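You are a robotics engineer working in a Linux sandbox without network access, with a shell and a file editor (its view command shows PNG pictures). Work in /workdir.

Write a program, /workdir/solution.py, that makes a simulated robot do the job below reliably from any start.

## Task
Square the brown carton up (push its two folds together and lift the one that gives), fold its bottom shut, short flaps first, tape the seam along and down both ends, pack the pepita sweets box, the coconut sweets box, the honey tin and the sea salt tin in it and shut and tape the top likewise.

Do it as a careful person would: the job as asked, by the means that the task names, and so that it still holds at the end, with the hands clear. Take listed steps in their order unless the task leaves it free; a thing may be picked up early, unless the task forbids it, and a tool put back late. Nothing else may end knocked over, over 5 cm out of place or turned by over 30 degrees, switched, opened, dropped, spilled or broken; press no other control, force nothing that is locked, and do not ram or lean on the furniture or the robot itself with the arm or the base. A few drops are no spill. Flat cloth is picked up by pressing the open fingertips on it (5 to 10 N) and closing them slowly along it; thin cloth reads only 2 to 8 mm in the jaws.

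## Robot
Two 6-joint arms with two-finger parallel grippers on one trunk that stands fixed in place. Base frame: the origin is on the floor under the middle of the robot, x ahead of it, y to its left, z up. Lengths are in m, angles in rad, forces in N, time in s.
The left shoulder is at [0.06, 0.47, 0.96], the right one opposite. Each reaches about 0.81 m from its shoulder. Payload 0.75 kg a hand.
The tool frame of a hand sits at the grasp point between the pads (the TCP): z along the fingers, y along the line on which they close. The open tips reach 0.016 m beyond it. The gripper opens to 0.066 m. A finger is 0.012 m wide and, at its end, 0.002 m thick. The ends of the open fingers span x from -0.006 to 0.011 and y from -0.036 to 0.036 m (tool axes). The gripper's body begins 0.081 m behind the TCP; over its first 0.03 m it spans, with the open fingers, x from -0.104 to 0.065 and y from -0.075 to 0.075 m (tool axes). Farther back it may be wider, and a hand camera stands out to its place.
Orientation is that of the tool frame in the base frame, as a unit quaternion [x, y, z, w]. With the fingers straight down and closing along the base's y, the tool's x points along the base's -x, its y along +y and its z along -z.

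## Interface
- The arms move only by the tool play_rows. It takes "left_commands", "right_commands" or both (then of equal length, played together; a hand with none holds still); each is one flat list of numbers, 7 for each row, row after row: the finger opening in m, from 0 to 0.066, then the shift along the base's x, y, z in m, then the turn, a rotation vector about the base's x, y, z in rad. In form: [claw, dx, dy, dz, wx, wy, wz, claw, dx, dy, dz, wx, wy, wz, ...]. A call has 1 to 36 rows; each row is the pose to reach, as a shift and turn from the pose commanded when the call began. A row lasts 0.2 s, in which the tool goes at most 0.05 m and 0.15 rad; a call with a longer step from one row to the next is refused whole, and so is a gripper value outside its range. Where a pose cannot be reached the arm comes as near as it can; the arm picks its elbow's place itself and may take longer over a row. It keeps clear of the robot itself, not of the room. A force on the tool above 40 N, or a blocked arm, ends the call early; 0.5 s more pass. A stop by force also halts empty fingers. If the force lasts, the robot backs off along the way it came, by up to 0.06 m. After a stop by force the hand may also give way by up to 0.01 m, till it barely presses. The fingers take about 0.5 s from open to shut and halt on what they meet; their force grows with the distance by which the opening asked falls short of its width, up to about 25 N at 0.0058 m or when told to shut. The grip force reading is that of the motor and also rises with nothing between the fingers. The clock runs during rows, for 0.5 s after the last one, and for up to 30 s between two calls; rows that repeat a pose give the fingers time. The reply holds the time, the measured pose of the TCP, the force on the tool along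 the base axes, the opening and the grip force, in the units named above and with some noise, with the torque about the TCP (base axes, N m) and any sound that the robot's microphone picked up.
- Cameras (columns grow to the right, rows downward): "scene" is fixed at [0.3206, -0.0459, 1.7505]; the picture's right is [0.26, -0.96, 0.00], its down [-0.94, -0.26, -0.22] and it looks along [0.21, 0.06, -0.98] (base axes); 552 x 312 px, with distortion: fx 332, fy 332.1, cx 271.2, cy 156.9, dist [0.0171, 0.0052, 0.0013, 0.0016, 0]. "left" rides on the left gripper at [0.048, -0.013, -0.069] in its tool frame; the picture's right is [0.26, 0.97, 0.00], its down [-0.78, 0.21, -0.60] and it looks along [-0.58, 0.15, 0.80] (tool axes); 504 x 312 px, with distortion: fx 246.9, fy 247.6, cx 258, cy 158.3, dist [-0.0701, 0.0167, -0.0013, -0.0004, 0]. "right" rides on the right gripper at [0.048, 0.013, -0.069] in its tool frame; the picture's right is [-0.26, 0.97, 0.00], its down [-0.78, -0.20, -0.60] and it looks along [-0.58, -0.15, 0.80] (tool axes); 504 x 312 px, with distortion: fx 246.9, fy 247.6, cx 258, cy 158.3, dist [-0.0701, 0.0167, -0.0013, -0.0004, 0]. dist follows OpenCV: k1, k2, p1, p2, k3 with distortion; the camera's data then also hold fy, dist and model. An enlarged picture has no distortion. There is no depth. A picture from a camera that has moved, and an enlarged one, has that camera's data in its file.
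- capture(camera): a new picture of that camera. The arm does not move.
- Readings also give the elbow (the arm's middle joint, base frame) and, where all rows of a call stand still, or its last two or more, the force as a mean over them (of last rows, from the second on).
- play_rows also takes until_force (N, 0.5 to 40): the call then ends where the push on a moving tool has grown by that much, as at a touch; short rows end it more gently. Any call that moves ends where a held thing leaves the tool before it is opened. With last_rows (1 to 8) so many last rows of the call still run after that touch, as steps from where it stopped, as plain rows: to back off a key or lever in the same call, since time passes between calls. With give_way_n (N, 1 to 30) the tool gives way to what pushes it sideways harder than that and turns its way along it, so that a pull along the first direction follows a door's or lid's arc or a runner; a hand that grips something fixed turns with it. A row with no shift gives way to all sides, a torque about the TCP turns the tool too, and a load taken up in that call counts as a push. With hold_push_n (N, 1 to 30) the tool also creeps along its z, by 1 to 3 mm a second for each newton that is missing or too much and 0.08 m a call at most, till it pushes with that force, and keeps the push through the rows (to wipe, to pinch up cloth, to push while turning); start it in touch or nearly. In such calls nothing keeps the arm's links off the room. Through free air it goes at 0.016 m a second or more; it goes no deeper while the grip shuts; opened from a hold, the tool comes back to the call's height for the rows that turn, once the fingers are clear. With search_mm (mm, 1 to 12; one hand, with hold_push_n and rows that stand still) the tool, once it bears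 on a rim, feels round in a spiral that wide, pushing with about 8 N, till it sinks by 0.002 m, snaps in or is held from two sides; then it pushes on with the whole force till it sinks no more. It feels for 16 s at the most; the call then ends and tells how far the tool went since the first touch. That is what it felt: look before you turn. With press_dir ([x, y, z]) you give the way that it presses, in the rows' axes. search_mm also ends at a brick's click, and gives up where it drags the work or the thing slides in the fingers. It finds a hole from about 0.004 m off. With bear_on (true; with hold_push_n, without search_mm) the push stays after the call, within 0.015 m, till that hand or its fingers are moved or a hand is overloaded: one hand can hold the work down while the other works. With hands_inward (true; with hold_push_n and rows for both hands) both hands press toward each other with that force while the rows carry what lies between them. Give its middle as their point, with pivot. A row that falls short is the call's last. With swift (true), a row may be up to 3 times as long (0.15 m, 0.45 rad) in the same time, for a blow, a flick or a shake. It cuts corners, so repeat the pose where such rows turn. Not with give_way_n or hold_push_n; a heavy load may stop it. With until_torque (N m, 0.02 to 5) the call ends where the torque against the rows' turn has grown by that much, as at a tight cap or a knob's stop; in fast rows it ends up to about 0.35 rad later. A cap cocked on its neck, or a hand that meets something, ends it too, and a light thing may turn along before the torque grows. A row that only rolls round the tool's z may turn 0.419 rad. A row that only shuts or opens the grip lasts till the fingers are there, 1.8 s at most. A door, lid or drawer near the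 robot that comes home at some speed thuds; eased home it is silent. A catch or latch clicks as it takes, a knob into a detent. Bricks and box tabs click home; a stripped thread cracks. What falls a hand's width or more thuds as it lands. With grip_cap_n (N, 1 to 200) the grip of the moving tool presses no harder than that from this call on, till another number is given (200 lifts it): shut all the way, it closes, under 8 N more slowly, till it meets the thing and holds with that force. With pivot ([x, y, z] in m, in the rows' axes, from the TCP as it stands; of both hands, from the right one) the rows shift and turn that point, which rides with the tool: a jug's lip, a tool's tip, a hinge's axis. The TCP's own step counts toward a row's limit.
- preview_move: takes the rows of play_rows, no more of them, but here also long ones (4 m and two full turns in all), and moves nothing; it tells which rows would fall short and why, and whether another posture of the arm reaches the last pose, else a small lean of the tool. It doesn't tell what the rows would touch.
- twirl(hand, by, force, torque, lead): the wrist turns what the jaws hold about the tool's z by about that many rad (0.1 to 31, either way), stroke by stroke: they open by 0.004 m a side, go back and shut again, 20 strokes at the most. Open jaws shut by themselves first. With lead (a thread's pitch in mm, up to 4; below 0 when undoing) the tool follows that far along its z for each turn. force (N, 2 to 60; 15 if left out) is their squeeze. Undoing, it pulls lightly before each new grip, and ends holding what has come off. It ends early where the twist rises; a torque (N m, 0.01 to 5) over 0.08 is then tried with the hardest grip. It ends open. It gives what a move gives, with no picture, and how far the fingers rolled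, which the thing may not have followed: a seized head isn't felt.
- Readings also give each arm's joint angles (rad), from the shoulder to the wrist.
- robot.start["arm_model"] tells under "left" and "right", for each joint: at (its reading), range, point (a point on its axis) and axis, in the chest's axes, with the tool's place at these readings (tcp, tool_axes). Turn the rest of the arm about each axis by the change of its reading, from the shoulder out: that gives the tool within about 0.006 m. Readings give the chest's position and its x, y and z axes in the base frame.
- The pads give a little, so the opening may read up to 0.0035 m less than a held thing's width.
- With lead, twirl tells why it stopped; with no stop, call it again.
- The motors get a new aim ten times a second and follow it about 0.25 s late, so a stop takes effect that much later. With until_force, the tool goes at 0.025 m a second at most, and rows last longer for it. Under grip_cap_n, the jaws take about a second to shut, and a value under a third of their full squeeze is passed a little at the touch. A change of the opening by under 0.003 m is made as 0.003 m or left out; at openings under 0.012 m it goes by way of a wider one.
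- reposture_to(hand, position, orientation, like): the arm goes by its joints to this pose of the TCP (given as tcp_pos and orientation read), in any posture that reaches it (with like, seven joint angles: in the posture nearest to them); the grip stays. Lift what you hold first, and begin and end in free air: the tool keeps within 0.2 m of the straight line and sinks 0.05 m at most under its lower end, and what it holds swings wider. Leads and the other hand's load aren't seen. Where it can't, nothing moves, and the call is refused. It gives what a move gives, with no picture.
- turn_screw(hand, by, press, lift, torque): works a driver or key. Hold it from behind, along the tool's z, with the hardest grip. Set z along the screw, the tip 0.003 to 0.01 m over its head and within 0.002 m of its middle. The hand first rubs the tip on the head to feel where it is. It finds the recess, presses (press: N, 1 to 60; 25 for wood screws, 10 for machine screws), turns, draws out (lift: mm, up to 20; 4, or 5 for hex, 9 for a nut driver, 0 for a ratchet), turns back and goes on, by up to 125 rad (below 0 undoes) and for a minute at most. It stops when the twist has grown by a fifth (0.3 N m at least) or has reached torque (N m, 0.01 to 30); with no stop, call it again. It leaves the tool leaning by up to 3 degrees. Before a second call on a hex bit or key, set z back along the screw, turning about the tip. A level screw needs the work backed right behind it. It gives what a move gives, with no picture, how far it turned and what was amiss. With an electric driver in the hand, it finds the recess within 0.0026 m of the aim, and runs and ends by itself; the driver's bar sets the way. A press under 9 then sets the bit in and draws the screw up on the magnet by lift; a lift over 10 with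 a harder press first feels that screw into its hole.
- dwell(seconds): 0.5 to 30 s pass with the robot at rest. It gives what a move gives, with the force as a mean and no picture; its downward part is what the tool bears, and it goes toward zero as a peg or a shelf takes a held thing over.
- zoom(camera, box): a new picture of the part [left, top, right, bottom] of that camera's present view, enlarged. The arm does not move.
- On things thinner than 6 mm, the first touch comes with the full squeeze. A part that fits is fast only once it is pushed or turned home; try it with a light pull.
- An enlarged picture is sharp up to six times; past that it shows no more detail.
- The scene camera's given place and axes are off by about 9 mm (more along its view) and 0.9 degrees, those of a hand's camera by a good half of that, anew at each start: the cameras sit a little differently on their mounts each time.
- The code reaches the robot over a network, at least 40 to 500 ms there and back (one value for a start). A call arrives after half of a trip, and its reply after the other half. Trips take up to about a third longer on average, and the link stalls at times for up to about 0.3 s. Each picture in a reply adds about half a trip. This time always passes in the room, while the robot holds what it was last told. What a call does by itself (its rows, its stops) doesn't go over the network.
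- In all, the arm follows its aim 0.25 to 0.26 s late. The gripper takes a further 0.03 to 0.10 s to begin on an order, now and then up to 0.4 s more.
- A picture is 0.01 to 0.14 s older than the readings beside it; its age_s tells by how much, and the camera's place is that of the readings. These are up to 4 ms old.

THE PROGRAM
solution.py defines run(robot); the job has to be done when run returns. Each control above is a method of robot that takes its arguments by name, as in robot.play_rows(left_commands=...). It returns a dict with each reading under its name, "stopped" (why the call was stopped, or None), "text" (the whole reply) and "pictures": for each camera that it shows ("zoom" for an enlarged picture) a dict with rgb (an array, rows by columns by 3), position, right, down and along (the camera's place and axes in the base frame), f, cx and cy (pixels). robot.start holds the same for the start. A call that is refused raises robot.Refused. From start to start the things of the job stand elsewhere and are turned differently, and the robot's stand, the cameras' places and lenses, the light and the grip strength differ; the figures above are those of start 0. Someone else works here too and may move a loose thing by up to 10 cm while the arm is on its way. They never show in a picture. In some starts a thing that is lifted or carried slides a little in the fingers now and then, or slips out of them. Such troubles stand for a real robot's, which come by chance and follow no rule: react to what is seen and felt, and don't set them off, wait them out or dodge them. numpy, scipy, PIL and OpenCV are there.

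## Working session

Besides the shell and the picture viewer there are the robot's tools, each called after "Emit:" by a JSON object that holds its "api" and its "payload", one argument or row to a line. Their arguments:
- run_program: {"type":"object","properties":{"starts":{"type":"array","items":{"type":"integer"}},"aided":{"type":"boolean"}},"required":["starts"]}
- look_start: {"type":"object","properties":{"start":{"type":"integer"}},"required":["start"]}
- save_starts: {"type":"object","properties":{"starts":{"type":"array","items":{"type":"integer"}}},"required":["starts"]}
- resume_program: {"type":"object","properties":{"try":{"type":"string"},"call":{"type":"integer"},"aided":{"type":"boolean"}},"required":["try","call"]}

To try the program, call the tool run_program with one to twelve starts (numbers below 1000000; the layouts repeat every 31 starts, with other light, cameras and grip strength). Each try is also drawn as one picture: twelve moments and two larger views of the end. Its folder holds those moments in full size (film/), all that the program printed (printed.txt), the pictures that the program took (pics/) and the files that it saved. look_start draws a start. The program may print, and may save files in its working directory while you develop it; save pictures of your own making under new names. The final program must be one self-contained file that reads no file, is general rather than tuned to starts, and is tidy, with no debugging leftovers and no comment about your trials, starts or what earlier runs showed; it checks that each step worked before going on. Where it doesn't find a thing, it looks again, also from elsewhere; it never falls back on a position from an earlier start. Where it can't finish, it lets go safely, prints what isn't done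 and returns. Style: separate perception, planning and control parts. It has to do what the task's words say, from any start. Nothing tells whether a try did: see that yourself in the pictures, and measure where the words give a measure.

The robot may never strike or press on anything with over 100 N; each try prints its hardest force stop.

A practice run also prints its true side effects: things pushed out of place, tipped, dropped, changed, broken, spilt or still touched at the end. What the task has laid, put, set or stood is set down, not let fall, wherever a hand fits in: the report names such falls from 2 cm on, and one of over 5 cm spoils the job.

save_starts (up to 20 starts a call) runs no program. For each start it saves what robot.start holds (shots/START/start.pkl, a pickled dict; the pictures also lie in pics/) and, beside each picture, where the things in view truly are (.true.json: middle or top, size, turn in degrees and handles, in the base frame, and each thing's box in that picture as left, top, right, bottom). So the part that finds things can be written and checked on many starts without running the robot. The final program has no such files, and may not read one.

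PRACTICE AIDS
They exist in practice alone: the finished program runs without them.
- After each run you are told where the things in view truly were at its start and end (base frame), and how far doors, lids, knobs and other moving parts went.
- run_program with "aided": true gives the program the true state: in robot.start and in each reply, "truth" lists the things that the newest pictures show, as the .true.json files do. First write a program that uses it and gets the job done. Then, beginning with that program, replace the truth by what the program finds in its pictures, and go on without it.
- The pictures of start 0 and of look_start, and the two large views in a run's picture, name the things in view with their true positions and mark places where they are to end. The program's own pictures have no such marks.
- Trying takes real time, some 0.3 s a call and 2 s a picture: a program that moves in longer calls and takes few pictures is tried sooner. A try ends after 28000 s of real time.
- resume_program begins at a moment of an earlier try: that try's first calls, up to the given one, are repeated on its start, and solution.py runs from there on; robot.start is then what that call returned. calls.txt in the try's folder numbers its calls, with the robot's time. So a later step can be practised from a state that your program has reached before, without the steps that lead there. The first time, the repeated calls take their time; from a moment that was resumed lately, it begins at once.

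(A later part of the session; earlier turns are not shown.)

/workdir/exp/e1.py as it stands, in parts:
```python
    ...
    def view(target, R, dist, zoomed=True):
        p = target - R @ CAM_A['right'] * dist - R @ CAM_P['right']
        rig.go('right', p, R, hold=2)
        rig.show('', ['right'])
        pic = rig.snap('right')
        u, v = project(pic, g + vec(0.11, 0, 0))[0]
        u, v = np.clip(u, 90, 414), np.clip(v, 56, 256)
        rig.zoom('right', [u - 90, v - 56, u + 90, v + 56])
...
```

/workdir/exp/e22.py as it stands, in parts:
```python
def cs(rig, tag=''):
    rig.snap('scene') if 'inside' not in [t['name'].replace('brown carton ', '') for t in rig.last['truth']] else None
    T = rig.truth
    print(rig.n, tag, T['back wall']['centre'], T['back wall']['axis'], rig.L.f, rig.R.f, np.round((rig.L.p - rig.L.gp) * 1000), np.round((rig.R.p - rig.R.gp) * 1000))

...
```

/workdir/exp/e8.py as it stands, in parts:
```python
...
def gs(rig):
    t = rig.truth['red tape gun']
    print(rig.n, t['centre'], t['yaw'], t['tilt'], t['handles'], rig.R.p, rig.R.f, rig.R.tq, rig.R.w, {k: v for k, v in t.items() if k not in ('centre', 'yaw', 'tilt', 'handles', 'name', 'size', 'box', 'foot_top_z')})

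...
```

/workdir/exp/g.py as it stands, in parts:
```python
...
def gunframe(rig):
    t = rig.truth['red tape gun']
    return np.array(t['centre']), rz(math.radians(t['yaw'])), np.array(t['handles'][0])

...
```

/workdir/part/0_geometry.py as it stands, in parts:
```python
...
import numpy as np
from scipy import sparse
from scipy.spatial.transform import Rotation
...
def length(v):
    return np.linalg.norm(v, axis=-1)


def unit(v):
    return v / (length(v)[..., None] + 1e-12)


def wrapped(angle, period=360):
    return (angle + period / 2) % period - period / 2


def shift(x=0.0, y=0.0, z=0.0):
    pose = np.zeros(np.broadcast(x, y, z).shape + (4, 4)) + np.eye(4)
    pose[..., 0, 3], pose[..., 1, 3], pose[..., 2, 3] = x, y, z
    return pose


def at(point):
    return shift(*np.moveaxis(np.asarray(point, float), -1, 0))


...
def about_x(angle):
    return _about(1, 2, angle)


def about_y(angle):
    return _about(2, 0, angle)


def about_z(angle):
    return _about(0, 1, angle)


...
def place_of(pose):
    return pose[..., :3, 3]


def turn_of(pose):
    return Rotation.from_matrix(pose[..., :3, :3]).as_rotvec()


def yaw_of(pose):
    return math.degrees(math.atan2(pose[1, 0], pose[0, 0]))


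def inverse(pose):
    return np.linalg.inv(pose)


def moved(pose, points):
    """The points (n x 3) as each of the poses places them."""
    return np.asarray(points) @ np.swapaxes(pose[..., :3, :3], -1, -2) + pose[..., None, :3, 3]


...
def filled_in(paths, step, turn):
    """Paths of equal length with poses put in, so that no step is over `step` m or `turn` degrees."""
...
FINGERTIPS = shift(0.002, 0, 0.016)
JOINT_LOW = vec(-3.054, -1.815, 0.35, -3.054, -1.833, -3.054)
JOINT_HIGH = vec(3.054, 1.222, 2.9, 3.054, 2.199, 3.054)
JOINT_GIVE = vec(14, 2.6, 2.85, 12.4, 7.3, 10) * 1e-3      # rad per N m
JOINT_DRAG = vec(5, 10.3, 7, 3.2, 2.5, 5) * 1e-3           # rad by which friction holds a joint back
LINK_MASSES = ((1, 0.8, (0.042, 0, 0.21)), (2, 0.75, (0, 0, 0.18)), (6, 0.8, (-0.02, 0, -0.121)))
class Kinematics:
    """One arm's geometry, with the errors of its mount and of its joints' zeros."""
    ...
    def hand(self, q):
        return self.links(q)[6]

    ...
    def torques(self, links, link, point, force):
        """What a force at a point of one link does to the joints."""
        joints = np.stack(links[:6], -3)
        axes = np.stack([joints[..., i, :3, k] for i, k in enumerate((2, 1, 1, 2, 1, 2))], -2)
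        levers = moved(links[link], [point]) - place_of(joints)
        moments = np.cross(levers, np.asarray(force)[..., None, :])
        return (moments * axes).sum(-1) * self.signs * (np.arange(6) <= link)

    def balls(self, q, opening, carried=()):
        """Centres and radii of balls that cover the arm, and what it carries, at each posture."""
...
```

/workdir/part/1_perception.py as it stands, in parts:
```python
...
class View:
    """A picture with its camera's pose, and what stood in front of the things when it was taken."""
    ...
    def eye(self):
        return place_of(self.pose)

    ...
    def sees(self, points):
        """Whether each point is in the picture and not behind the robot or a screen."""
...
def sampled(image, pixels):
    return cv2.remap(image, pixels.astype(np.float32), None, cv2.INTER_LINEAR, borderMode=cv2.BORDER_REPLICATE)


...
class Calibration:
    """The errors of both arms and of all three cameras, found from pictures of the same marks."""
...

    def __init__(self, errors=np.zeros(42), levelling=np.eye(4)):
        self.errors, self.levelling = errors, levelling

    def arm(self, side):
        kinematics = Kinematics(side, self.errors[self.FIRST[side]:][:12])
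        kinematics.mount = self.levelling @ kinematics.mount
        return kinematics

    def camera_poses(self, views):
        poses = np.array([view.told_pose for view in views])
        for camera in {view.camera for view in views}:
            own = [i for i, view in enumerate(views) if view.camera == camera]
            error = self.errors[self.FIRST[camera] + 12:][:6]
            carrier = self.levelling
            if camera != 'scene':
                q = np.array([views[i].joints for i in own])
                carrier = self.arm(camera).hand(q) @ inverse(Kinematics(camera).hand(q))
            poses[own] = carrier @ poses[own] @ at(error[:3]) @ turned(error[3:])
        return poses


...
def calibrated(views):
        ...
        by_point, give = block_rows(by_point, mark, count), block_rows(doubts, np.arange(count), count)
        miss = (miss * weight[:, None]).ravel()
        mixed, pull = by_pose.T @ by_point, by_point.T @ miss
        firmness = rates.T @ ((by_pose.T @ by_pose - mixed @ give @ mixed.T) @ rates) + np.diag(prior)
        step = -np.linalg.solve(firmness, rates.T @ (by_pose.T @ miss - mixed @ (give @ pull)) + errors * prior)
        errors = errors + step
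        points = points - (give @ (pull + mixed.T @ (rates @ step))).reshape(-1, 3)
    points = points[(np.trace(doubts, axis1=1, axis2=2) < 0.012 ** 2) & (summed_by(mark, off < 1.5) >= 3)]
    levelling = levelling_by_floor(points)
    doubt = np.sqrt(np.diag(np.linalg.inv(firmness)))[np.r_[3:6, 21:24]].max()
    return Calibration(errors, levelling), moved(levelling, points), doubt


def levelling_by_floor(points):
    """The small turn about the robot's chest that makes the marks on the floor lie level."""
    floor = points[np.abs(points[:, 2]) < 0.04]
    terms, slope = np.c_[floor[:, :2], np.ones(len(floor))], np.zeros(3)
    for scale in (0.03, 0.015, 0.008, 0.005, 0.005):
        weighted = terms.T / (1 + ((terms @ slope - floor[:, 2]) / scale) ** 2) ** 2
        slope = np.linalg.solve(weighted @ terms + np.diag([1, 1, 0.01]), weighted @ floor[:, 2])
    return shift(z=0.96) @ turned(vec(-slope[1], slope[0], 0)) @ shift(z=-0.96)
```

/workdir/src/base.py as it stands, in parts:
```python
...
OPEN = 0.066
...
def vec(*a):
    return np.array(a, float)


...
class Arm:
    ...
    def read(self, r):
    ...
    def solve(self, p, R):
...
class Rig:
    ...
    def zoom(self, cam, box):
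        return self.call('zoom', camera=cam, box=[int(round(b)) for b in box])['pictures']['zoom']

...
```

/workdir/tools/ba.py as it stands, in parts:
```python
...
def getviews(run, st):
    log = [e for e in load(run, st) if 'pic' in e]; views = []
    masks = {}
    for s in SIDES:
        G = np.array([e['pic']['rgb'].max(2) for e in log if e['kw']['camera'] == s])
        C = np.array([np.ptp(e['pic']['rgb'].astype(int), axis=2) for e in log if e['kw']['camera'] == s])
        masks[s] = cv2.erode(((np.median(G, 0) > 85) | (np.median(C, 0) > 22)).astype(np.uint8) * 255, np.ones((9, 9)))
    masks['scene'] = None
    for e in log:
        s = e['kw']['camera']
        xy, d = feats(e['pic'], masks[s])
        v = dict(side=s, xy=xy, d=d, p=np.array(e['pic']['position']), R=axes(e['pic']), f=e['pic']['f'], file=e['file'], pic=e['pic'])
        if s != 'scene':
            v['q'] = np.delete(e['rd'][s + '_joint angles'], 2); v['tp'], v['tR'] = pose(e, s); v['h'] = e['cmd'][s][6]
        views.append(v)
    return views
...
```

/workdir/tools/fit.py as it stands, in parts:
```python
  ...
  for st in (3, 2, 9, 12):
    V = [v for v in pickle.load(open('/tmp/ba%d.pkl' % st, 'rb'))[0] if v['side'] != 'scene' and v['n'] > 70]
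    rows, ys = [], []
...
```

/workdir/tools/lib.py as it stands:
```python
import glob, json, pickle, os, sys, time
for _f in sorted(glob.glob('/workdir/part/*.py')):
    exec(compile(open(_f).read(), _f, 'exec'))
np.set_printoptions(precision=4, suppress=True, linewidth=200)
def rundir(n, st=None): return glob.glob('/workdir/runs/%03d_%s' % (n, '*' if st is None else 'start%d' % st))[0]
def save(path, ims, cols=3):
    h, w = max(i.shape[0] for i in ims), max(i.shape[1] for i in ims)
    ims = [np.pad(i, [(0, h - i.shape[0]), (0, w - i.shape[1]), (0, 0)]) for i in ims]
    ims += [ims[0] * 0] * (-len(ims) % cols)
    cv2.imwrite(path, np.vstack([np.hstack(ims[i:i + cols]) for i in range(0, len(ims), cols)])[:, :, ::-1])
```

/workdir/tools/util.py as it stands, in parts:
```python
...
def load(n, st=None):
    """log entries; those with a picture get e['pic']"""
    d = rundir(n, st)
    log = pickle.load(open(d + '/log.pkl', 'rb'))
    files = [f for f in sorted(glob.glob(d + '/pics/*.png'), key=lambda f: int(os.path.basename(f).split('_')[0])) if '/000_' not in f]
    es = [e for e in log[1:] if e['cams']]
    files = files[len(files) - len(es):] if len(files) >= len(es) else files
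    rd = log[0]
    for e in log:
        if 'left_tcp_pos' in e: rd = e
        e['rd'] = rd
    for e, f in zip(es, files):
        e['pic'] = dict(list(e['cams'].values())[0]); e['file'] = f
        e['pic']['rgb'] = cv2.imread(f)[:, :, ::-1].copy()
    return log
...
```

```bash
cd /workdir && python3 - <<'EOF'
s=open('part/1_perception.py').read()
s=s[:s.index('def levelling_by_floor')]
s=s.replace('''    def __init__(self, errors=np.zeros(42), levelling=np.eye(4)):
        self.errors, self.levelling = errors, levelling

    def arm(self, side):
        kinematics = Kinematics(side, self.errors[self.FIRST[side]:][:12])
        kinematics.mount = self.levelling @ kinematics.mount
        return kinematics
''','''    def __init__(self, errors=np.zeros(42)):
        self.errors = errors

    def arm(self, side):
        return Kinematics(side, self.errors[self.FIRST[side]:][:12])
''').replace('carrier = self.levelling','carrier = np.eye(4)').replace('''    levelling = levelling_by_floor(points)
    doubt = np.sqrt(np.diag(np.linalg.inv(firmness)))[np.r_[3:6, 21:24]].max()
    return Calibration(errors, levelling), moved(levelling, points), doubt
''','''    return Calibration(errors), points, np.sqrt(np.diag(np.linalg.inv(firmness)))[[3, 4, 21, 22]].max()
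''')
open('part/1_perception.py','w').write(s)
EOF
cat > part/2_shapes.py <<'EOF'
# ======================================================================================================
# Perception: the things' shapes, and finding them in pictures
# ======================================================================================================

class Solid:
    """A convex prism of one colour. A shape is a list of solids, each with its pose."""

    def __init__(self, outline, low, high, colour=None):
        self.colour = colour
        ring = np.c_[outline, np.zeros(len(outline))]
        ahead = np.roll(ring, -1, 0)
        sides = unit(np.cross(ahead - ring, Z))
        self.normals = np.vstack([sides, Z, -Z])
        self.reaches = np.r_[(sides * ring).sum(1), high, -low]
        self.corners = np.vstack([ring + low * Z, ring + high * Z])
        edges = [(a + z * Z, b + z * Z, side, cap) for z, cap in ((low, -Z), (high, Z))
                 for a, b, side in zip(ring, ahead, sides)]
        edges += zip(ring + low * Z, ring + high * Z, sides, np.roll(sides, 1, 0))
        spacing = length(np.ptp(self.corners, axis=0)) / 50 + 0.004
        self.edges = np.array([(a + (b - a) * part, unit(b - a), one, other) for a, b, one, other in edges
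                               for part in np.linspace(0, 1, int(length(b - a) / spacing) + 3)[1:-1]])
        middle = ring.mean(0)
        rim = np.vstack([ring, (ring + ahead) / 2])[::max(1, len(ring) // 4)] - middle
        self.top = np.vstack([middle + rim * part + high * Z for part in (0.45, 0.85)])

    def entry(self, pose, eye, points):
        """At what part of its length each ray from the eye to a point enters the solid; infinite if never."""
        start, rays = moved(inverse(pose), [eye])[0], (points - eye) @ inverse(pose)[:3, :3].T
        rates = rays @ self.normals.T + 1e-12
        parts = (self.reaches - self.normals @ start) / rates
        enter, leave = np.where(rates < 0, parts, 0).max(1), np.where(rates > 0, parts, np.inf).min(1)
        return np.where(enter < leave, enter, np.inf)


def block(half_x, half_y, low, high, colour=None):
    return Solid([(half_x, half_y), (-half_x, half_y), (-half_x, -half_y), (half_x, -half_y)], low, high, colour)


def cylinder(radius, low, high, colour):
    angles = np.radians(np.arange(0, 360, 15))
    return Solid(1.004 * radius * np.c_[np.cos(angles), np.sin(angles)], low, high, colour)


def placed(shape, pose):
    return [(solid, pose @ own) for solid, own in shape]


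def upright(x, y, z, yaw):
    return shift(x, y, z) @ about_z(yaw)


def spotted(shape, poses, views):
    """For each of many poses, how well the tops of the shape's solids have their colours there."""
    votes, counts = np.zeros(len(poses)), np.zeros(len(poses))
    for solid, own in shape:
        cells, cell = np.unique(np.round(moved(poses @ own, solid.top) / 0.004).astype(int) @ [1, 1024, 1024 ** 2],
                                return_inverse=True)
        points = (((cells[:, None] + 512 * 1025) // [1, 1024, 1024 ** 2]) % 1024 - [512, 512, 0]) * 0.004
        seen = np.array([view.sees(points) for view in views])
        pixels = [np.clip(np.round(view.pixels(points)), 0, view.size - 1).astype(int).T for view in views]
        match = np.array([view.colour(solid.colour)[v, u] for view, (u, v) in zip(views, pixels)])
        votes += (seen * match).sum(0)[cell].reshape(len(poses), -1).mean(1)
        counts += seen.sum(0)[cell].reshape(len(poses), -1).mean(1)
    return votes / (counts + 0.25 * len(shape))


STEPS = np.linspace(-1, 1, 61)


def edge_evidence(shape, view, reach):
    """Look across each visible edge of the shape, as far as `reach`, for a step in the picture.

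    Gives the edge points' numbers, the directions looked along and how edge-like the picture is at STEPS.
    """
    owner = np.concatenate([[i] * len(solid.edges) for i, (solid, _) in enumerate(shape)])
    points = np.vstack([moved(pose, solid.edges[:, 0]) for solid, pose in shape])
    tangent, one, other = np.vstack([solid.edges[:, 1:] @ pose[:3, :3].T for solid, pose in shape]).swapaxes(0, 1)
    rays = unit(points - view.eye)
    fronts = ((one * rays).sum(1) < 0).astype(int) + ((other * rays).sum(1) < 0)
    across = unit(np.cross(tangent, rays))
    across *= np.sign((across * (one + other)).sum(1))[:, None]
    entries = np.array([solid.entry(pose, view.eye, points + 0.0008 * across) for solid, pose in shape])
    entries[owner, np.arange(len(owner))] = np.inf
    used = np.flatnonzero(((fronts == 1) | (fronts == 2) & ((one * other).sum(1) < 0.5)) & (entries.min(0) > 0.997)
                          & view.sees(points) & (np.abs((tangent * rays).sum(1)) < 0.95))
    if not len(used):
        return used, np.zeros((0, 3)), np.zeros((0, len(STEPS)))
    colours = np.array([solid.colour for solid, _ in shape])
    backed = (np.isfinite(entries) & (colours[:, None] == colours[owner])).any(0) | (fronts == 2)
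    line = points[used, None] + across[used, None] * reach * STEPS[:, None]
    pixels = view.pixels(line)
    out = unit(pixels[:, -1:] - pixels[:, :1])
    rises = sum(sampled(view.smooth, pixels + out + k * out[..., ::-1] * [1, -1]) ** 0.5
                - sampled(view.smooth, pixels - out + k * out[..., ::-1] * [1, -1]) ** 0.5 for k in (-2, 0, 2))
    contrast = (length(rises) / 3) ** 2
    inside, outside = np.zeros((2,) + contrast.shape)
    for colour in set(colours[owner[used]]):
        rows = colours[owner[used]] == colour
        inside[rows], outside[rows] = (sampled(view.colour(colour), (pixels + k * out)[rows]) for k in (-2.5, 2.5))
    likely = np.where(backed[used, None], 0.5 * np.maximum(inside, outside), (0.05 + inside) * (1 - 0.8 * outside))
    likely *= view.sees(line[:, ::10].reshape(-1, 3)).reshape(len(used), -1)[:, (np.arange(len(STEPS)) + 5) // 10]
    peak = cv2.dilate(contrast, np.ones((1, 1 + 2 * round(0.045 / reach))))
    return used, across[used], likely * contrast / (peak + 0.035 ** 2)


def fitted(model, guess, spread, views, reaches=(0.024, 0.012, 0.006)):
    """Adjust the numbers of model(numbers), a shape, till its edges lie on those in the pictures.

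    Gives the numbers, their doubts, and for each solid the sum of its edges' evidence and their count.
    """
    def edge_points(values):
        return np.vstack([moved(pose, solid.edges[:, 0]) for solid, pose in model(values)])

    guess, spread = vec(*guess), vec(*spread)
    scaled = np.zeros(len(guess))
    for reach in reaches:
        numbers = guess + scaled * spread
        shape, points = model(numbers), edge_points(numbers)
        rates = np.stack([edge_points(numbers + step) - points for step in np.diag(spread) * 1e-3], -1) * 1e3
        used, across, evidence = map(np.concatenate, zip(*(edge_evidence(shape, view, reach) for view in views)))
        rates = np.einsum('ni,nik->nk', across, rates[used]) / reach
        change = np.zeros(len(guess))
        for width in np.geomspace(0.45, 0.17, 10):
            now = rates @ change
            near = evidence * np.exp(-0.5 * ((STEPS - now[:, None]) / width) ** 2)
            mass = near.sum(1)
            weights = mass / (mass + 0.02 / reach) / (4 * width) ** 2
            firmness = (rates.T * weights) @ rates + np.eye(len(guess))
            change = np.linalg.solve(firmness, rates.T @ (weights * (near @ STEPS) / (mass + 1e-9)) - scaled)
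        scaled = scaled + change
    owner = np.concatenate([[i] * len(solid.edges) for i, (solid, _) in enumerate(shape)])[used]
    support = np.c_[np.bincount(owner, near.max(1, initial=0), len(shape)), np.bincount(owner, None, len(shape))]
    return guess + scaled * spread, spread * np.sqrt(np.diag(np.linalg.inv(firmness))), support


def located(shape, views, around, radius, yaws, step=0.01, height_doubt=1e-4):
    """Search for an upright thing near a point. Gives its pose and how well it matches, from 0 to 1."""
    offsets = np.arange(-round(radius / step), round(radius / step) + 1) * step
    tries = np.array(list(itertools.product(offsets, offsets, [0], yaws))) + np.r_[around, 0]
    votes = spotted(shape, upright(*tries.T), views)
    found, enough = [], 0.75 * votes.max()
    while not found or len(found) < 4 and votes.max() > enough:
        start = tries[votes.argmax()]
        votes[length((tries - start) / [0.03, 0.03, 1, 35]) < 1] = 0
        numbers, _, support = fitted(lambda values: placed(shape, upright(*values)), start,
                                     (0.015, 0.015, height_doubt, 12 if len(yaws) > 1 else 0.01), views)
        edges = support[:, 0].sum() / (support[:, 1].sum() + 10)
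        found.append((upright(*numbers), math.sqrt(edges * spotted(shape, upright(*numbers)[None], views)[0])))
    return max(found, key=lambda pose_and_match: pose_and_match[1])


# The carton's frame lies at its middle: x along the seam, y across it, z toward the end that is worked on.
HALF_LONG, HALF_WIDE, HALF_HIGH, CARD, FLAP = 0.102, 0.072, 0.0505, 0.0035, 0.07
FAR, LEFT, NEAR, RIGHT = range(4)
HINGES = [about_z(90 * i) @ (shift(HALF_WIDE, 0, HALF_HIGH) if i % 2 else shift(HALF_LONG, 0, HALF_HIGH - CARD))
          for i in range(4)]
WALLS = [block(CARD / 2, HALF_WIDE - 0.001, 2 * (CARD - HALF_HIGH), 0, 'card'),
         block(CARD / 2, HALF_LONG - 0.001, -2 * HALF_HIGH, 0, 'card')]
FLAPS = [block(CARD / 2, half - 0.0045, 0, FLAP, 'card') for half in (HALF_WIDE, HALF_LONG)]


def carton_shape(upper, lower, skew=0.0):
    """The carton with the flaps of its two ends folded in by these angles, and its corners off square."""
    shear = np.eye(4)
    shear[:2, 1] = math.sin(math.radians(skew)), math.cos(math.radians(skew))
    return placed([(FLAPS[i % 2], end @ HINGES[i] @ about_y(-angle))
                   for end, angles in ((np.eye(4), upper), (about_x(180), lower)) for i, angle in enumerate(angles)]
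                  + [(WALLS[i % 2], HINGES[i]) for i in range(4)], shear)


# The flat carton's frame lies on the table under its left fold, with x along the fold.
FLAT_WIDTH = 0.34
FLAT_CARTON = [(block(HALF_HIGH + FLAP, FLAT_WIDTH / 2, 0, 0.0075, 'card'),
                about_x(-0.9) @ shift(y=-FLAT_WIDTH / 2))]

# The tape gun's frame lies in its middle plane, with x along the handle and z along the roller.
GUN_HALF_THICK, ROLLER_RADIUS = 0.029, 0.012
ROLLER = shift(0.1415, -0.0505)
TAPE_GUN = [(cylinder(0.036, 0.02, 0.026, 'red'), shift(0.038, 0.0095)),
            (block(0.0645, 0.0115, -0.0115, 0.0115, 'red'), shift(-0.0875, -0.018)),
            (cylinder(ROLLER_RADIUS, -0.026, 0.026, 'black'), ROLLER),
            (cylinder(0.053, -0.024, 0.024, 'tape'), shift(0.038, 0.0095))]

BOARD_HEIGHT = 0.008
BOARD = [(block(0.105, 0.1, 0, BOARD_HEIGHT, 'card'), np.eye(4))]
GOODS = {'pepita sweets box': block(0.0425, 0.024, 0, 0.03, 'lime'),
         'coconut sweets box': block(0.0375, 0.025, 0, 0.04, 'pink'),
         'honey tin': cylinder(0.027, 0, 0.042, 'yellow'),
         'sea salt tin': cylinder(0.027, 0, 0.042, 'blue')}


EOF
cat >> tools/lib.py <<'EOF'
def overlay(view, shape, im=None, k=1):
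    im = cv2.resize(view.rgb, None, fx=k, fy=k, interpolation=cv2.INTER_CUBIC) if im is None else im
    used, _, ev = edge_evidence(shape, view, 0.006)
    P = np.vstack([moved(p, s.edges[:, 0]) for s, p in shape])[used]
    for (u, v), e in zip((view.pixels(P) + 0.5) * k - 0.5, ev[:, 25:36].max(1, initial=0)):
        cv2.circle(im, (int(u * 16), int(v * 16)), 12, (0, 255, 255) if e > 0.25 else (255, 0, 255), -1, cv2.LINE_AA, 4)
    return im
EOF
cat > /tmp/t.py <<'EOF'
exec(open('/workdir/tools/lib.py').read())
ims=[]
for st in (3,2,9,12):
    B=pickle.load(open('/tmp/ba%d.pkl'%st,'rb'))[0]
    log=pickle.load(open(rundir(46,st)+'/log.pkl','rb')); Q=[]; T={}
    for e in log:
        if 'left_tcp_pos' in e: rd=e
        T.update({t['name']:t for t in e.get('truth',[])})
        if e['cams'] and e['n']: Q.append({s:np.delete(rd[s+'_joint angles'],2) for s in ('left','right')})
    V=[View(v['pic'],v['side'],v.get('q')) for v in B]
    cal=Calibration(pickle.load(open('/tmp/cal%d.pkl'%st,'rb'))[0])
    for v,p,q in zip(V,cal.camera_poses(V),Q):
        v.pose=p; v.balls=tuple(map(np.concatenate,zip(*[cal.arm(s).balls(q[s],OPEN) for s in q])))
    V=V[:5]+V[5::3]
    t0=time.time()
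    def rep(n,shape,pose,m,off=np.eye(4),dz=0,dy=0):
        t=T[n]; print(st,n[:12].ljust(12),'%.2f'%m,((place_of(pose@off)-vec(*t['centre'][:2],t['foot_top_z'][0]+dz))*1e3).round(1),'%.1f'%wrapped(yaw_of(pose)-t['yaw']-dy,180),'t %.1f'%(time.time()-t0)); return placed(shape,pose)
    S=[]
    pose,m=located(FLAT_CARTON,V,vec(.45,-.05,.73),.2,range(-30,31,6),.015,.01); S.append(rep('brown carton',FLAT_CARTON,pose,m,shift(y=-.1),0,90)); z=pose[2,3]
    pose,m=located(TAPE_GUN,V,vec(.45,-.55,z+.029),.2,range(-30,31,10),.012); S.append(rep('red tape gun',TAPE_GUN,pose,m,dz=.029))
    pose,m=located(BOARD,V,vec(.47,.2,z),.2,range(0,180,10),.02); S.append(rep('parts board',BOARD,pose,m))
    for n,s in GOODS.items():
        pose,m=located([(s,np.eye(4))],V,vec(.47,.2,z+.008),.28,[0] if 'tin' in n else range(0,180,15)); S.append(rep(n,[(s,np.eye(4))],pose,m))
    for k in (0,1,2):
        v=max(V[1:],key=lambda v:len(edge_evidence(S[k],v,.006)[0])*v.focal[0]/length(v.eye-place_of(S[k][0][1]))); im=None
        for s in S: im=overlay(v,s,im)
        ims.append(im)
save('/tmp/a.png',ims)
EOF
timeout 550 python3 /tmp/t.py
```

```text
3 brown carton 0.76 [-8.1 -5.  -3.1] 0.4 t 1.1
3 red tape gun 0.64 [-9.4 -5.9 -3.1] 0.3 t 2.2
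3 parts board  0.32 [-131.5 -289.9   -3.1] 15.5 t 2.8
3 pepita sweet 0.77 [-4.7 -4.3 -3.1] -0.2 t 3.4
3 coconut swee 0.70 [-5.1 -4.1 -3.1] -0.9 t 4.0
3 honey tin    0.75 [-5.  -4.2 -3.1] -81.0 t 4.4
3 sea salt tin 0.78 [-4.5 -3.2 -3.1] -81.0 t 4.7
2 brown carton 0.70 [ 3.6  7.7 -0.4] 1.4 t 1.0
2 red tape gun 0.57 [ 8.   6.9 -0.4] 0.8 t 1.9
2 parts board  0.54 [-265.3  121.2   -0.4] -1.5 t 2.2
2 pepita sweet 0.65 [-2.  11.  -0.4] 0.5 t 2.8
2 coconut swee 0.68 [-2.4 12.7 -0.4] 1.6 t 3.4
2 honey tin    0.77 [-1.1 11.6 -0.4] 88.0 t 3.7
2 sea salt tin 0.73 [-3.5 11.9 -0.4] 88.0 t 4.1
9 brown carton 0.76 [3.  3.7 0.5] 0.6 t 1.0
9 red tape gun 0.61 [6.4 4.  0.5] -0.3 t 2.2
9 parts board  0.48 [-224.8 -167.2    0.4] 3.6 t 2.7
9 pepita sweet 0.72 [0.6 4.7 0.4] -0.1 t 3.4
9 coconut swee 0.73 [-1.   5.9  0.4] -0.7 t 4.1
9 honey tin    0.74 [0.4 5.6 0.4] -87.0 t 4.4
9 sea salt tin 0.78 [-0.1  4.4  0.4] -87.0 t 4.7
12 brown carton 0.78 [-0.1 -2.7 -1. ] 1.0 t 1.1
12 red tape gun 0.61 [-1.4 -1.  -1. ] -0.7 t 1.9
12 parts board  0.30 [-289.3   28.9   -1. ] 20.6 t 2.3
12 pepita sweet 0.71 [ 1.4 -1.1 -1. ] -0.3 t 3.0
12 coconut swee 0.85 [ 2.3 -1.1 -0.9] -0.5 t 3.6
12 honey tin    0.75 [ 1.9 -1.6 -1. ] -69.0 t 4.0
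12 sea salt tin 0.82 [ 1.7 -1.1 -0.9] -69.0 t 4.3
```

View /tmp/a.png

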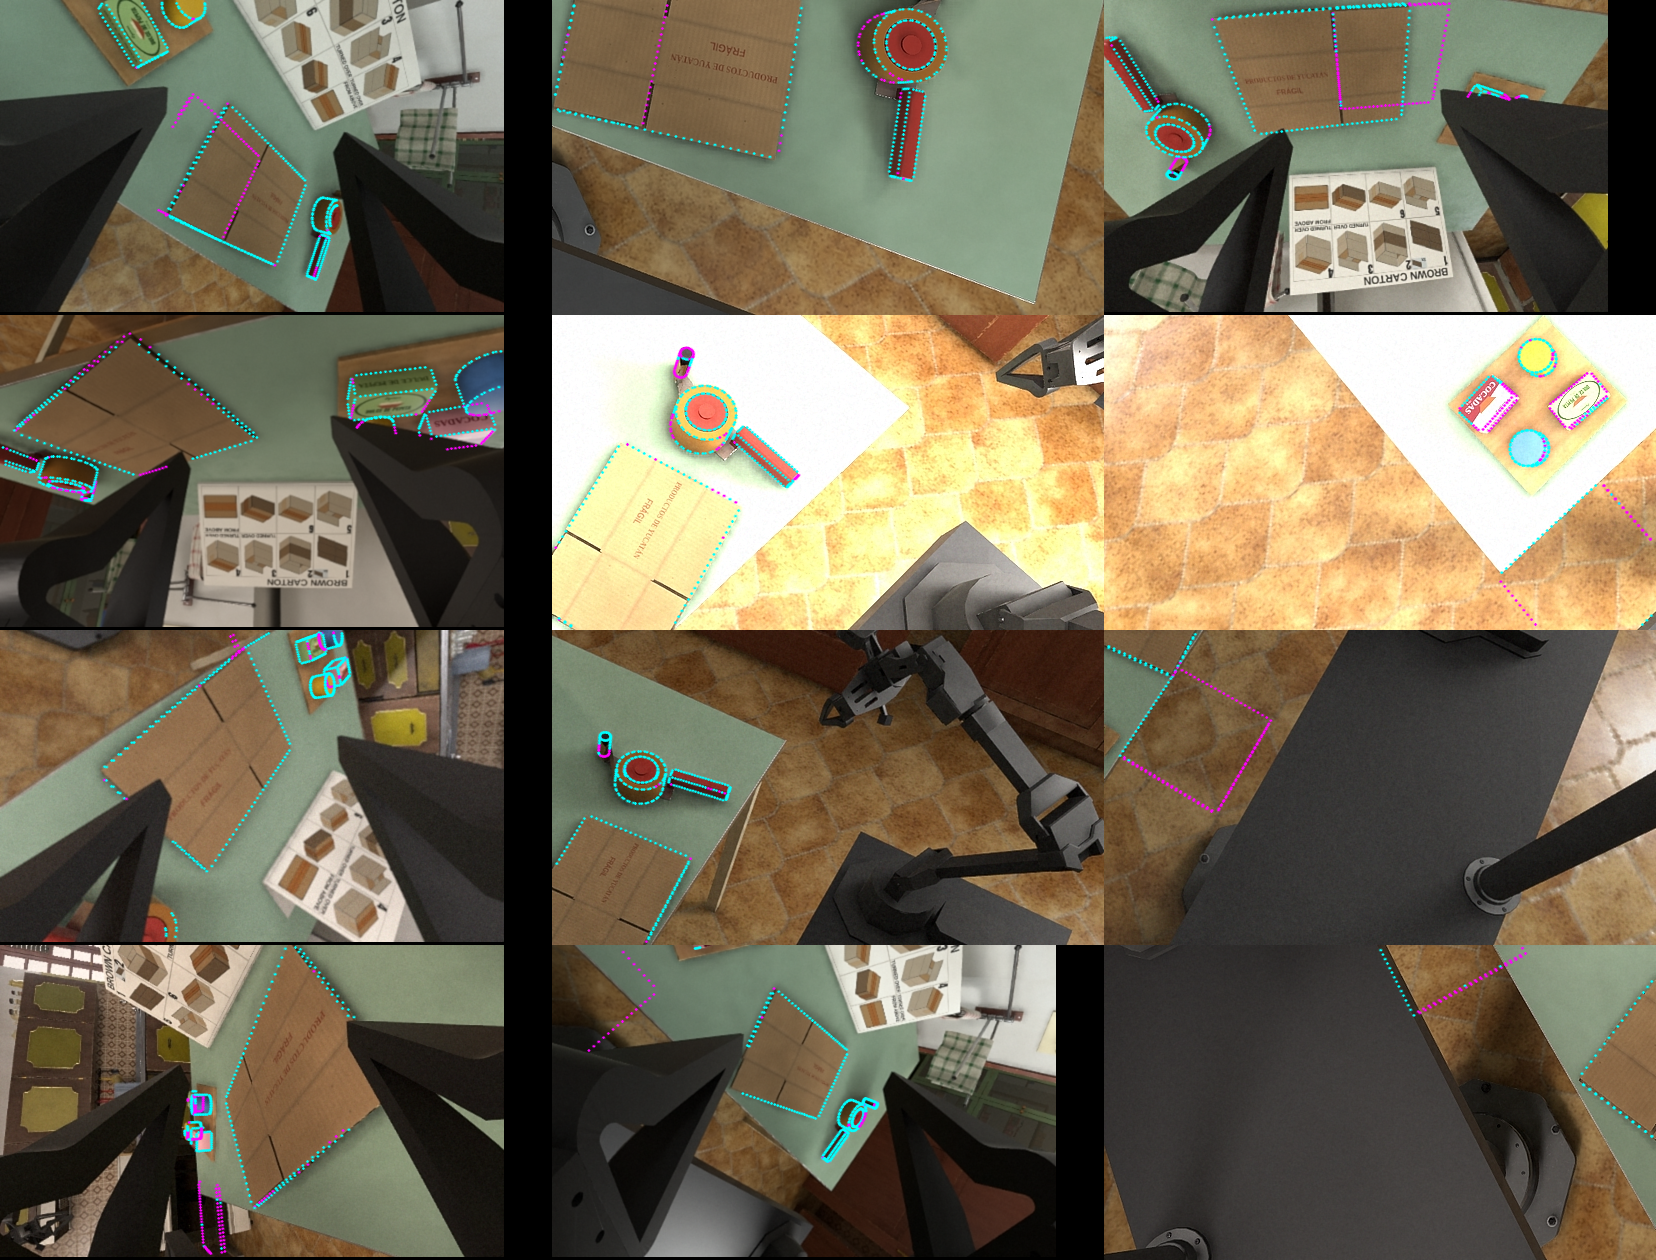

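```bash
cd /workdir && cat > part/3_planning.py <<'EOF'
# ======================================================================================================
# Planning: reach, clearance and ways through free air
# ======================================================================================================

class Setback(Exception):
    """Something did not go as planned."""


SIDES = ('left', 'right')
STRAIGHT_WRIST = 0.22      # nearer than this to straight, the wrist cannot follow rows
ROBOT_STAND = {'platform': ((-0.4, -0.72, 0.79), (0.18, 0.72, 0.833)), 'mast': ((-0.4, -0.2, 0.8), (0.0, 0.2, 2.0))}


class Planner:
    """Knows what stands in the room, as boxes, and finds what the arms can do among it."""

    def __init__(self, arms):
        self.arms = arms
        self.boxes = {}
        self.random = np.random.default_rng(0)
        for name, corners in ROBOT_STAND.items():
            self.put(name, corners)

    def put(self, name, corners, pose=np.eye(4)):
        low, high = np.min(corners, 0), np.max(corners, 0)
        self.boxes[name] = [(inverse(pose @ at((low + high) / 2)), (high - low) / 2)]

    def put_shape(self, name, shape):
        self.boxes[name] = [(inverse(pose @ at(solid.corners.mean(0))), np.ptp(solid.corners, axis=0) / 2)
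                            for solid, pose in shape]

    def forget(self, name):
        self.boxes.pop(name, None)

    def distances(self, points, ignored=()):
        """How far each point is from the nearest thing."""
        nearest = np.full(points.shape[:-1], np.inf)
        for name in self.boxes.keys() - set(ignored):
            for into, half in self.boxes[name]:
                beyond = np.abs(points @ into[:3, :3].T + into[:3, 3]) - half
                nearest = np.minimum(nearest, length(np.maximum(beyond, 0)) + np.minimum(beyond.max(-1), 0))
        return nearest

    def clearance(self, side, q, opening, touching=(), other_arm=False):
        """For each posture, the arm's least distance from the room, from itself and from the other arm."""
        arm = self.arms[side]
        centres, radii = arm.kinematics.balls(q, opening, arm.carried)
        gaps = self.distances(centres, touching) - radii
        gaps[..., radii <= 0.01] += 0.02 * bool(touching)
        foot = place_of(arm.kinematics.mount) - 0.1 * Z
        own = length(centres[..., 9:, None, :] - centres[..., None, :4, :]) - radii[9:, None] - radii[:4]
        least = [gaps.min(-1), own.min((-1, -2)), (length(centres[..., 9:, :] - foot) - radii[9:]).min(-1) - 0.1]
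        if other_arm:
            others, other_radii = self.arms[SIDES[side == 'left']].balls()
            least.append((length(centres[..., None, :] - others) - radii[:, None] - other_radii).min((-1, -2)) - 0.01)
        return np.min(least, 0)

    def rated(self, side, path, opening, touching=()):
        """The ease of a hand's path, up to 1 and below 0 if it cannot be done, and the posture to begin in."""
        path = np.reshape(path, (-1, 4, 4))
        arm, options = self.arms[side], [(-9.0, -9.0, None)]
        for q in arm.kinematics.postures(filled_in([np.concatenate([path[:1], path])], 0.02, 6)[0]):
            if np.isfinite(q).all():
                slack = min((q - JOINT_LOW).min() - 0.03, (JOINT_HIGH - q).min() - 0.03,
                            np.abs(q[:, 4]).min() - STRAIGHT_WRIST, 1 - np.abs(np.diff(q, axis=0)).max())
                ease = min(slack / 0.25, self.clearance(side, q, opening, touching).min() / 0.02, 1)
                options.append((ease - 0.02 * np.abs(q[0] - arm.q).max(), ease, q[0]))
        return max(options, key=lambda option: option[0])[1:]

    def route(self, side, goal):
        """Postures that lead through free air from the arm's present one to the goal."""
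        arm = self.arms[side]
        ends = np.array([arm.goal_q, goal])
        end_gaps = self.clearance(side, ends, arm.opening, other_arm=True)

        def free(q, margin):
            near_ends = (end_gaps - 0.002 + 0.03 * length(q[:, None] - ends)).min(1)
            return self.clearance(side, q, arm.opening, other_arm=True) > np.minimum(margin, near_ends)

        for count, margin in ((0, 0.025), (150, 0.025), (400, 0.02), (700, 0.01)):
            nodes = ends[0] + self.random.uniform(-0.2, 1.2, (count, 1)).clip(0, 1) * (ends[1] - ends[0])
            nodes += self.random.normal(size=(count, 6)) * self.random.uniform(0.05, 0.7, (count, 1))
            usable = ((nodes > JOINT_LOW + 0.1) & (nodes < JOINT_HIGH - 0.1)).all(1) & (np.abs(nodes[:, 4]) > 0.35)
            nodes = np.vstack([ends, nodes[usable & free(nodes, margin + 0.01)]])
            costs = length((nodes[:, None] - nodes) * [1, 1, 1, 0.5, 0.5, 0.3]) + 0.05
            checked = set()
            for _ in range(600):
                after = sparse.csgraph.dijkstra(costs, indices=1, return_predecessors=True)[1]
                if after[0] < 0:
                    break
                way = [0]
                while way[-1] != 1:
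                    way.append(after[way[-1]])
                for i, j in set(zip(way, way[1:])) - checked:
                    checked.add((i, j))
                    if not free(np.linspace(nodes[i], nodes[j], 2 + int(costs[i, j] / 0.03)), margin).all():
                        costs[i, j] = costs[j, i] = 0
                if costs[way[:-1], way[1:]].all():
                    return nodes[way]
        raise Setback(f'no free way for the {side} arm')

    def viewpoints(self, side, target, near, far, count=20000):
        """Free postures in which the hand's camera has the target in sight, and the camera's places."""
        low, high = vec(-0.6, -0.9, 0.7, -2.2, 0.45, -2.6), vec(1.3, 0.8, 2.5, 2.2, 1.9, 2.6)
        q = self.random.uniform(low, high, (count, 6))
        hands = self.arms[side].kinematics.hand(q)
        eyes = moved(hands, [(0.046, 0, -0.085)])[:, 0]
        gaze = hands[:, :3, :3] @ unit(vec(-0.36, -0.08 * self.arms[side].kinematics.mirror, 0.93))
        distance = length(target - eyes)
        good = ((unit(target - eyes) * gaze).sum(1) > 0.96) & (distance > near) & (distance < far)
        good[good] = self.clearance(side, q[good], OPEN, other_arm=True) > 0.04
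        return q[good], eyes[good]

    def tour(self, side, target, stops):
        """Viewpoints that differ as much as they can in every joint, in a short order."""
        q, _ = self.viewpoints(side, target, 0.3, 0.62, 60000)
        chosen = [self.arms[side].q]
        for _ in range(stops):
            chosen.append(q[length((q[:, None] - chosen) / q.std(0)).min(1).argmax()])
        ordered = [chosen.pop(0)]
        while chosen:
            ordered.append(chosen.pop(length(np.array(chosen) - ordered[-1]).argmin()))
        return ordered[1:]


def easiest(options, ease, what):
    """The first of the options that is easy, or else the easiest that can be done."""
    best, best_ease = None, 0.0
    for rank, option in enumerate(options):
        own = ease(option)
        if own > 0.8:
            return option
        if own > best_ease * 1.1:
            best, best_ease = option, own
    if not best_ease:
        raise Setback(f'no room or reach to {what}')
    return best


EOF
cat > part/5_control.py <<'EOF'
# ======================================================================================================
# Control
# ======================================================================================================

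class Arm:
    """One arm's readings and what it was last told. Its orders allow for the joints' give and friction."""

    def __init__(self, side, readings):
        self.side = side
        self.nominal = self.kinematics = Kinematics(side)
        self.read(readings)
        self.opening = min(self.width, OPEN)
        self.carried, self.load = [], []
        self.lose_track()

    def read(self, readings):
        self.q = np.delete(vec(*readings[f'{self.side}_joint angles']), 2)
        self.force = vec(*readings[f'{self.side}_wrist_force'])
        self.width = readings[f'{self.side}_grip_width']

    def lose_track(self):
        """Take the measured pose for the commanded one, which is not known at the start or after a stop."""
        self.goal_q, self.order = self.q, self.tool_pose(self.q)
        self.push, self.strain, self.trim, self.heading = np.zeros(3), np.zeros(6), np.zeros(6), np.zeros(6)
        self.on_track = False

    @property
    def pose(self):
        return self.kinematics.hand(self.q)

    @property
    def goal(self):
        return self.kinematics.hand(self.goal_q)

    def balls(self):
        return self.kinematics.balls(self.q, self.width, self.carried)

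    def tool_pose(self, q):
        return self.nominal.hand(q) @ inverse(FINGERTIPS)

    def postures_along(self, path):
        both = self.kinematics.postures(path)
        q = both[np.abs(both[:, 0] - self.goal_q).sum(1).argmin()]
        if not ((q[1:] > JOINT_LOW) & (q[1:] < JOINT_HIGH) & (np.abs(np.diff(q, axis=0)) < 1)).all():
            raise Setback(f'the {self.side} hand cannot reach')
        return q[1:]

    def orders(self, postures, pushes):
        """The tool poses to command so that the arm goes through the postures, pushing with these forces."""
        links = self.kinematics.links(postures)
        weight = sum(self.kinematics.torques(links, link, point, -9.81 * mass * Z)
                     for link, mass, point in [*LINK_MASSES, *self.load])
        strains = self.kinematics.torques(links, 6, (0, 0, 0), pushes) * JOINT_GIVE
        told = []
        for q, sag, strain in zip(postures, weight * JOINT_GIVE, strains):
            self.heading = np.clip(self.heading + (q + strain - self.goal_q - self.strain) / 0.003, -1, 1)
            self.trim = self.trim * math.exp(-np.abs(q - self.goal_q).max() / 0.3)
            self.goal_q, self.strain = q, strain
            told.append(q + strain - sag + self.heading * JOINT_DRAG + self.trim)
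        self.push = pushes[-1]
        return self.tool_pose(np.array(told))


class Rig:
    """Moves the arms and takes the pictures."""

    def __init__(self, robot):
        self.robot = robot
        self.arms = {side: Arm(side, robot.start) for side in SIDES}
        self.calibration = Calibration()
        self.sounds = ''

    def adopt(self, calibration):
        self.calibration = calibration
        for side, arm in self.arms.items():
            arm.kinematics = calibration.arm(side)

    def call(self, control, sides, **arguments):
        try:
            reply = getattr(self.robot, control)(**arguments)
        except self.robot.Refused as refusal:
            trouble = f'refused: {refusal}'
        else:
            for arm in self.arms.values():
                arm.read(reply)
            self.sounds += str(reply.get('heard', ''))
            trouble = reply['stopped'] or next((key for key in reply if 'out of reach' in key), None)
        if trouble:
            for side in sides:
                self.arms[side].lose_track()
            raise Setback(trouble)

    def play(self, orders, **options):
        """Command these tool poses, in rows no longer than the robot takes."""
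        paths = filled_in([np.concatenate([[self.arms[side].order], poses]) for side, poses in orders.items()],
                          0.049, 8.4)
        for first in range(1, len(paths[0]), 36):
            commands = {}
            for side, path in zip(orders, paths):
                arm, poses = self.arms[side], path[first:first + 36]
                rows = np.c_[np.full(len(poses), arm.opening), place_of(poses - arm.order),
                             turn_of(poses @ inverse(arm.order))]
                commands[f'{side}_commands'], arm.order = rows.ravel().tolist(), poses[-1]
            self.call('play_rows', orders, **commands, **options)

    def follow(self, paths, speed=0.1, pushes=None, openings=None, **options):
        """Lead one hand, or both in step, through poses. A push builds up along the way and stays till the next move."""
        ways = [np.concatenate([[self.arms[side].goal], np.reshape(path, (-1, 4, 4))]) for side, path in paths.items()]
        postures = {side: self.arms[side].postures_along(path)
                    for side, path in zip(paths, filled_in(ways, 0.2 * speed, min(7.0, 2 + 50 * speed)))}
        orders = {}
        for side, q in postures.items():
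            arm = self.arms[side]
            arm.opening = (openings or {}).get(side, arm.opening)
            orders[side] = arm.orders(q, np.linspace(arm.push, (pushes or {}).get(side, 0 * Z), len(q) + 1)[1:])
        self.play(orders, **options)

    def move(self, side, path, speed=0.1, push=0 * Z):
        self.follow({side: path}, speed, {side: push})

    def grip(self, side, opening, force=200):
        arm = self.arms[side]
        self.follow({side: [arm.goal] * 3}, pushes={side: arm.push}, openings={side: opening}, grip_cap_n=force)

    def settle(self, *sides, tolerance=0.0012):
        """Trim the orders till the hands, which must touch nothing, stand at their goals."""
        for _ in range(3):
            arms = [arm for arm in map(self.arms.get, sides) if length(place_of(arm.goal - arm.pose)) > tolerance]
            for arm in arms:
                arm.trim = arm.trim + 0.8 * np.clip(arm.goal_q - arm.q, -0.03, 0.03)
                arm.heading = np.clip(arm.heading + (arm.goal_q - arm.q) / 0.004, -1, 1)
            if arms:
                self.follow({arm.side: arm.goal for arm in arms})

    def swing(self, side, q):
        """Go to a posture by the joints, which also makes the commanded pose known."""
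        arm = self.arms[side]
        arm.order, arm.on_track = arm.orders(q[None], np.zeros((1, 3)))[0], True
        self.call('reposture_to', [side], hand=side, position=place_of(arm.order).tolist(),
                  orientation=Rotation.from_matrix(arm.order[:3, :3]).as_quat().tolist(),
                  like=np.insert(q, 2, 0).tolist())

    def travel(self, side, route):
        """Go along a route of postures: in rows where the wrist is bent, by the joints where it is straight."""
        arm, way = self.arms[side], []
        for start, end in zip(route, route[1:]):
            hands = arm.kinematics.hand(np.linspace(start, end, 11))
            rows = max(length(np.diff(place_of(hands), axis=0)).max() / 0.0045, np.abs(end - start).max() / 0.25,
                       length(turn_of(hands[1:] @ inverse(hands[:-1]))).max() / 0.0135)
            way.extend(np.linspace(start, end, 2 + int(rows * (1.5 if arm.carried else 1)))[1:])
        bends = np.abs(np.r_[route[0][4], np.array(way)[:, 4]])
        straight = np.minimum(bends[1:], bends[:-1]) < STRAIGHT_WRIST - 0.01
        for by_joints, stretch in itertools.groupby(zip(straight, way), lambda pair: pair[0]):
            q = np.array([posture for _, posture in stretch])
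            if by_joints:
                self.swing(side, q[-1])
            else:
                self.play({side: arm.orders(q, np.zeros((len(q), 3)))})
        if not arm.on_track:
            self.swing(side, route[-1])

    def wait(self, seconds):
        self.call('dwell', [], seconds=seconds)

    def view(self, camera, box=None):
        """A new picture, enlarged from the box if one is given."""
        if box is None:
            picture = self.robot.capture(camera=camera)['pictures'][camera]
        else:
            picture = self.robot.zoom(camera=camera, box=[int(round(edge)) for edge in box])['pictures']['zoom']
        view = View(picture, camera, self.arms[camera].q if camera in SIDES else None)
        view.pose = self.calibration.camera_poses([view])[0]
        view.balls = tuple(map(np.concatenate, zip(*(arm.kinematics.balls(arm.q, arm.width)
                                                     for arm in self.arms.values()))))
        return view


EOF
sed -i 's/^from scipy import sparse$/from scipy import sparse\nfrom scipy.sparse.csgraph import dijkstra/' part/0_geometry.py && sed -i 's/sparse.csgraph.dijkstra/dijkstra/; s/for rank, option in enumerate(options):/for option in options:/' part/3_planning.py
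cat > /tmp/t.py <<'EOF'
exec(open('/workdir/tools/lib.py').read())
for st in range(20):
    T={}
    for c in ('left','right','scene'):
        T.update({t['name']:t for t in json.load(open('/workdir/shots/%d/pics/000_%s.true.json'%(st,c)))['things']})
    v=View(pickle.load(open('/workdir/shots/%d/start.pkl'%st,'rb'))['pictures']['scene'],'scene')
    xs,ys=np.arange(.1,1.2,.005),np.arange(-1,.8,.005)
    P=np.stack(np.broadcast_arrays(xs[:,None],ys,0.73),-1); g=sampled(v.colour('table'),v.pixels(P))*v.sees(P.reshape(-1,3)).reshape(P.shape[:2])
    g=cv2.morphologyEx(g,cv2.MORPH_OPEN,np.ones((7,7)))>.5
    a,b=xs[g.sum(1)>15],ys[g.sum(0)>15]
    f=lambda n:'%5.2f %5.2f %4d |'%(*T[n]['centre'][:2],T[n]['yaw']) if n in T else ' '*17+'|'
    print('%2d'%st,f('brown carton'),f('red tape gun'),f('parts board'),(a[[0,-1]].round(2),b[[0,-1]].round(2)) if len(a) and len(b) else '', [n for n in GOODS if n not in T])
EOF
python3 /tmp/t.py | sed 's/array//g'
```

```text
 0  0.48 -0.14  -74 |                  |  0.53  0.22   57 | (([0.37, 1.2 ]), ([-0.82,  0.4 ])) []
 1                  |  0.56 -0.57   11 |                  | (([0.37, 1.17]), ([-0.78,  0.4 ])) []
 2  0.49 -0.15  -74 |                  |  0.53  0.22   92 | (([0.53, 1.2 ]), ([-0.47,  0.38])) []
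 3  0.48 -0.07  -83 |  0.57 -0.46    6 |  0.57  0.28   81 | (([0.33, 1.13]), ([-0.7 ,  0.49])) []
 4  0.33 -0.24  -68 |  0.34 -0.63    1 |  0.41  0.08 -168 | (([0.21, 1.01]), ([-0.92,  0.29])) []
 5  0.46 -0.21  -96 |  0.49 -0.57   -2 |  0.51  0.15 -167 | (([0.33, 1.14]), ([-0.7 ,  0.34])) []
 6  0.44 -0.16  -90 |                  |  0.53  0.18  -95 | (([0.26, 1.07]), ([-0.84,  0.38])) []
 7  0.33 -0.12  -92 |                  |  0.46  0.15   66 | (([0.25, 1.09]), ([-0.82,  0.42])) []
 8  0.44 -0.21  -90 |  0.48 -0.59    0 |  0.45  0.14 -102 | (([0.26, 1.07]), ([-0.75,  0.31])) []
 9                  |                  |                  | (([0.41, 1.2 ]), ([-0.85,  0.36])) []
10  0.47 -0.11  -84 |                  |  0.52  0.24   90 | (([0.32, 1.14]), ([-0.71,  0.44])) []
11  0.39 -0.21  -90 |                  |  0.43  0.12  141 | (([0.23, 1.07]), ([-0.88,  0.34])) []
12  0.48 -0.09  -69 |                  |  0.55  0.25 -111 | (([0.32, 1.13]), ([-0.67,  0.43])) []
13  0.39 -0.17  -86 |                  |  0.46  0.17 -168 | (([0.27, 1.1 ]), ([-0.75,  0.38])) []
14                  |                  |                  | (([0.39, 1.2 ]), ([-0.82,  0.4 ])) []
15  0.39 -0.21  -90 |                  |  0.43  0.12  -24 | (([0.24, 0.99]), ([-0.75,  0.33])) []
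16                  |  0.54 -0.50   -6 |  0.51  0.20   98 | (([0.34, 1.12]), ([-0.79,  0.45])) []
17  0.52 -0.13  -97 |                  |  0.51  0.17  -30 | (([0.34, 1.17]), ([-0.67,  0.42])) []
18  0.35 -0.24  -83 |                  |  0.37  0.09  145 | (([0.19, 1.  ]), ([-0.92,  0.29])) []
19  0.36 -0.20  -72 |  0.40 -0.57    0 |  0.43  0.07    6 | (([0.12, 1.15]), ([-0.81,  0.68])) []
```

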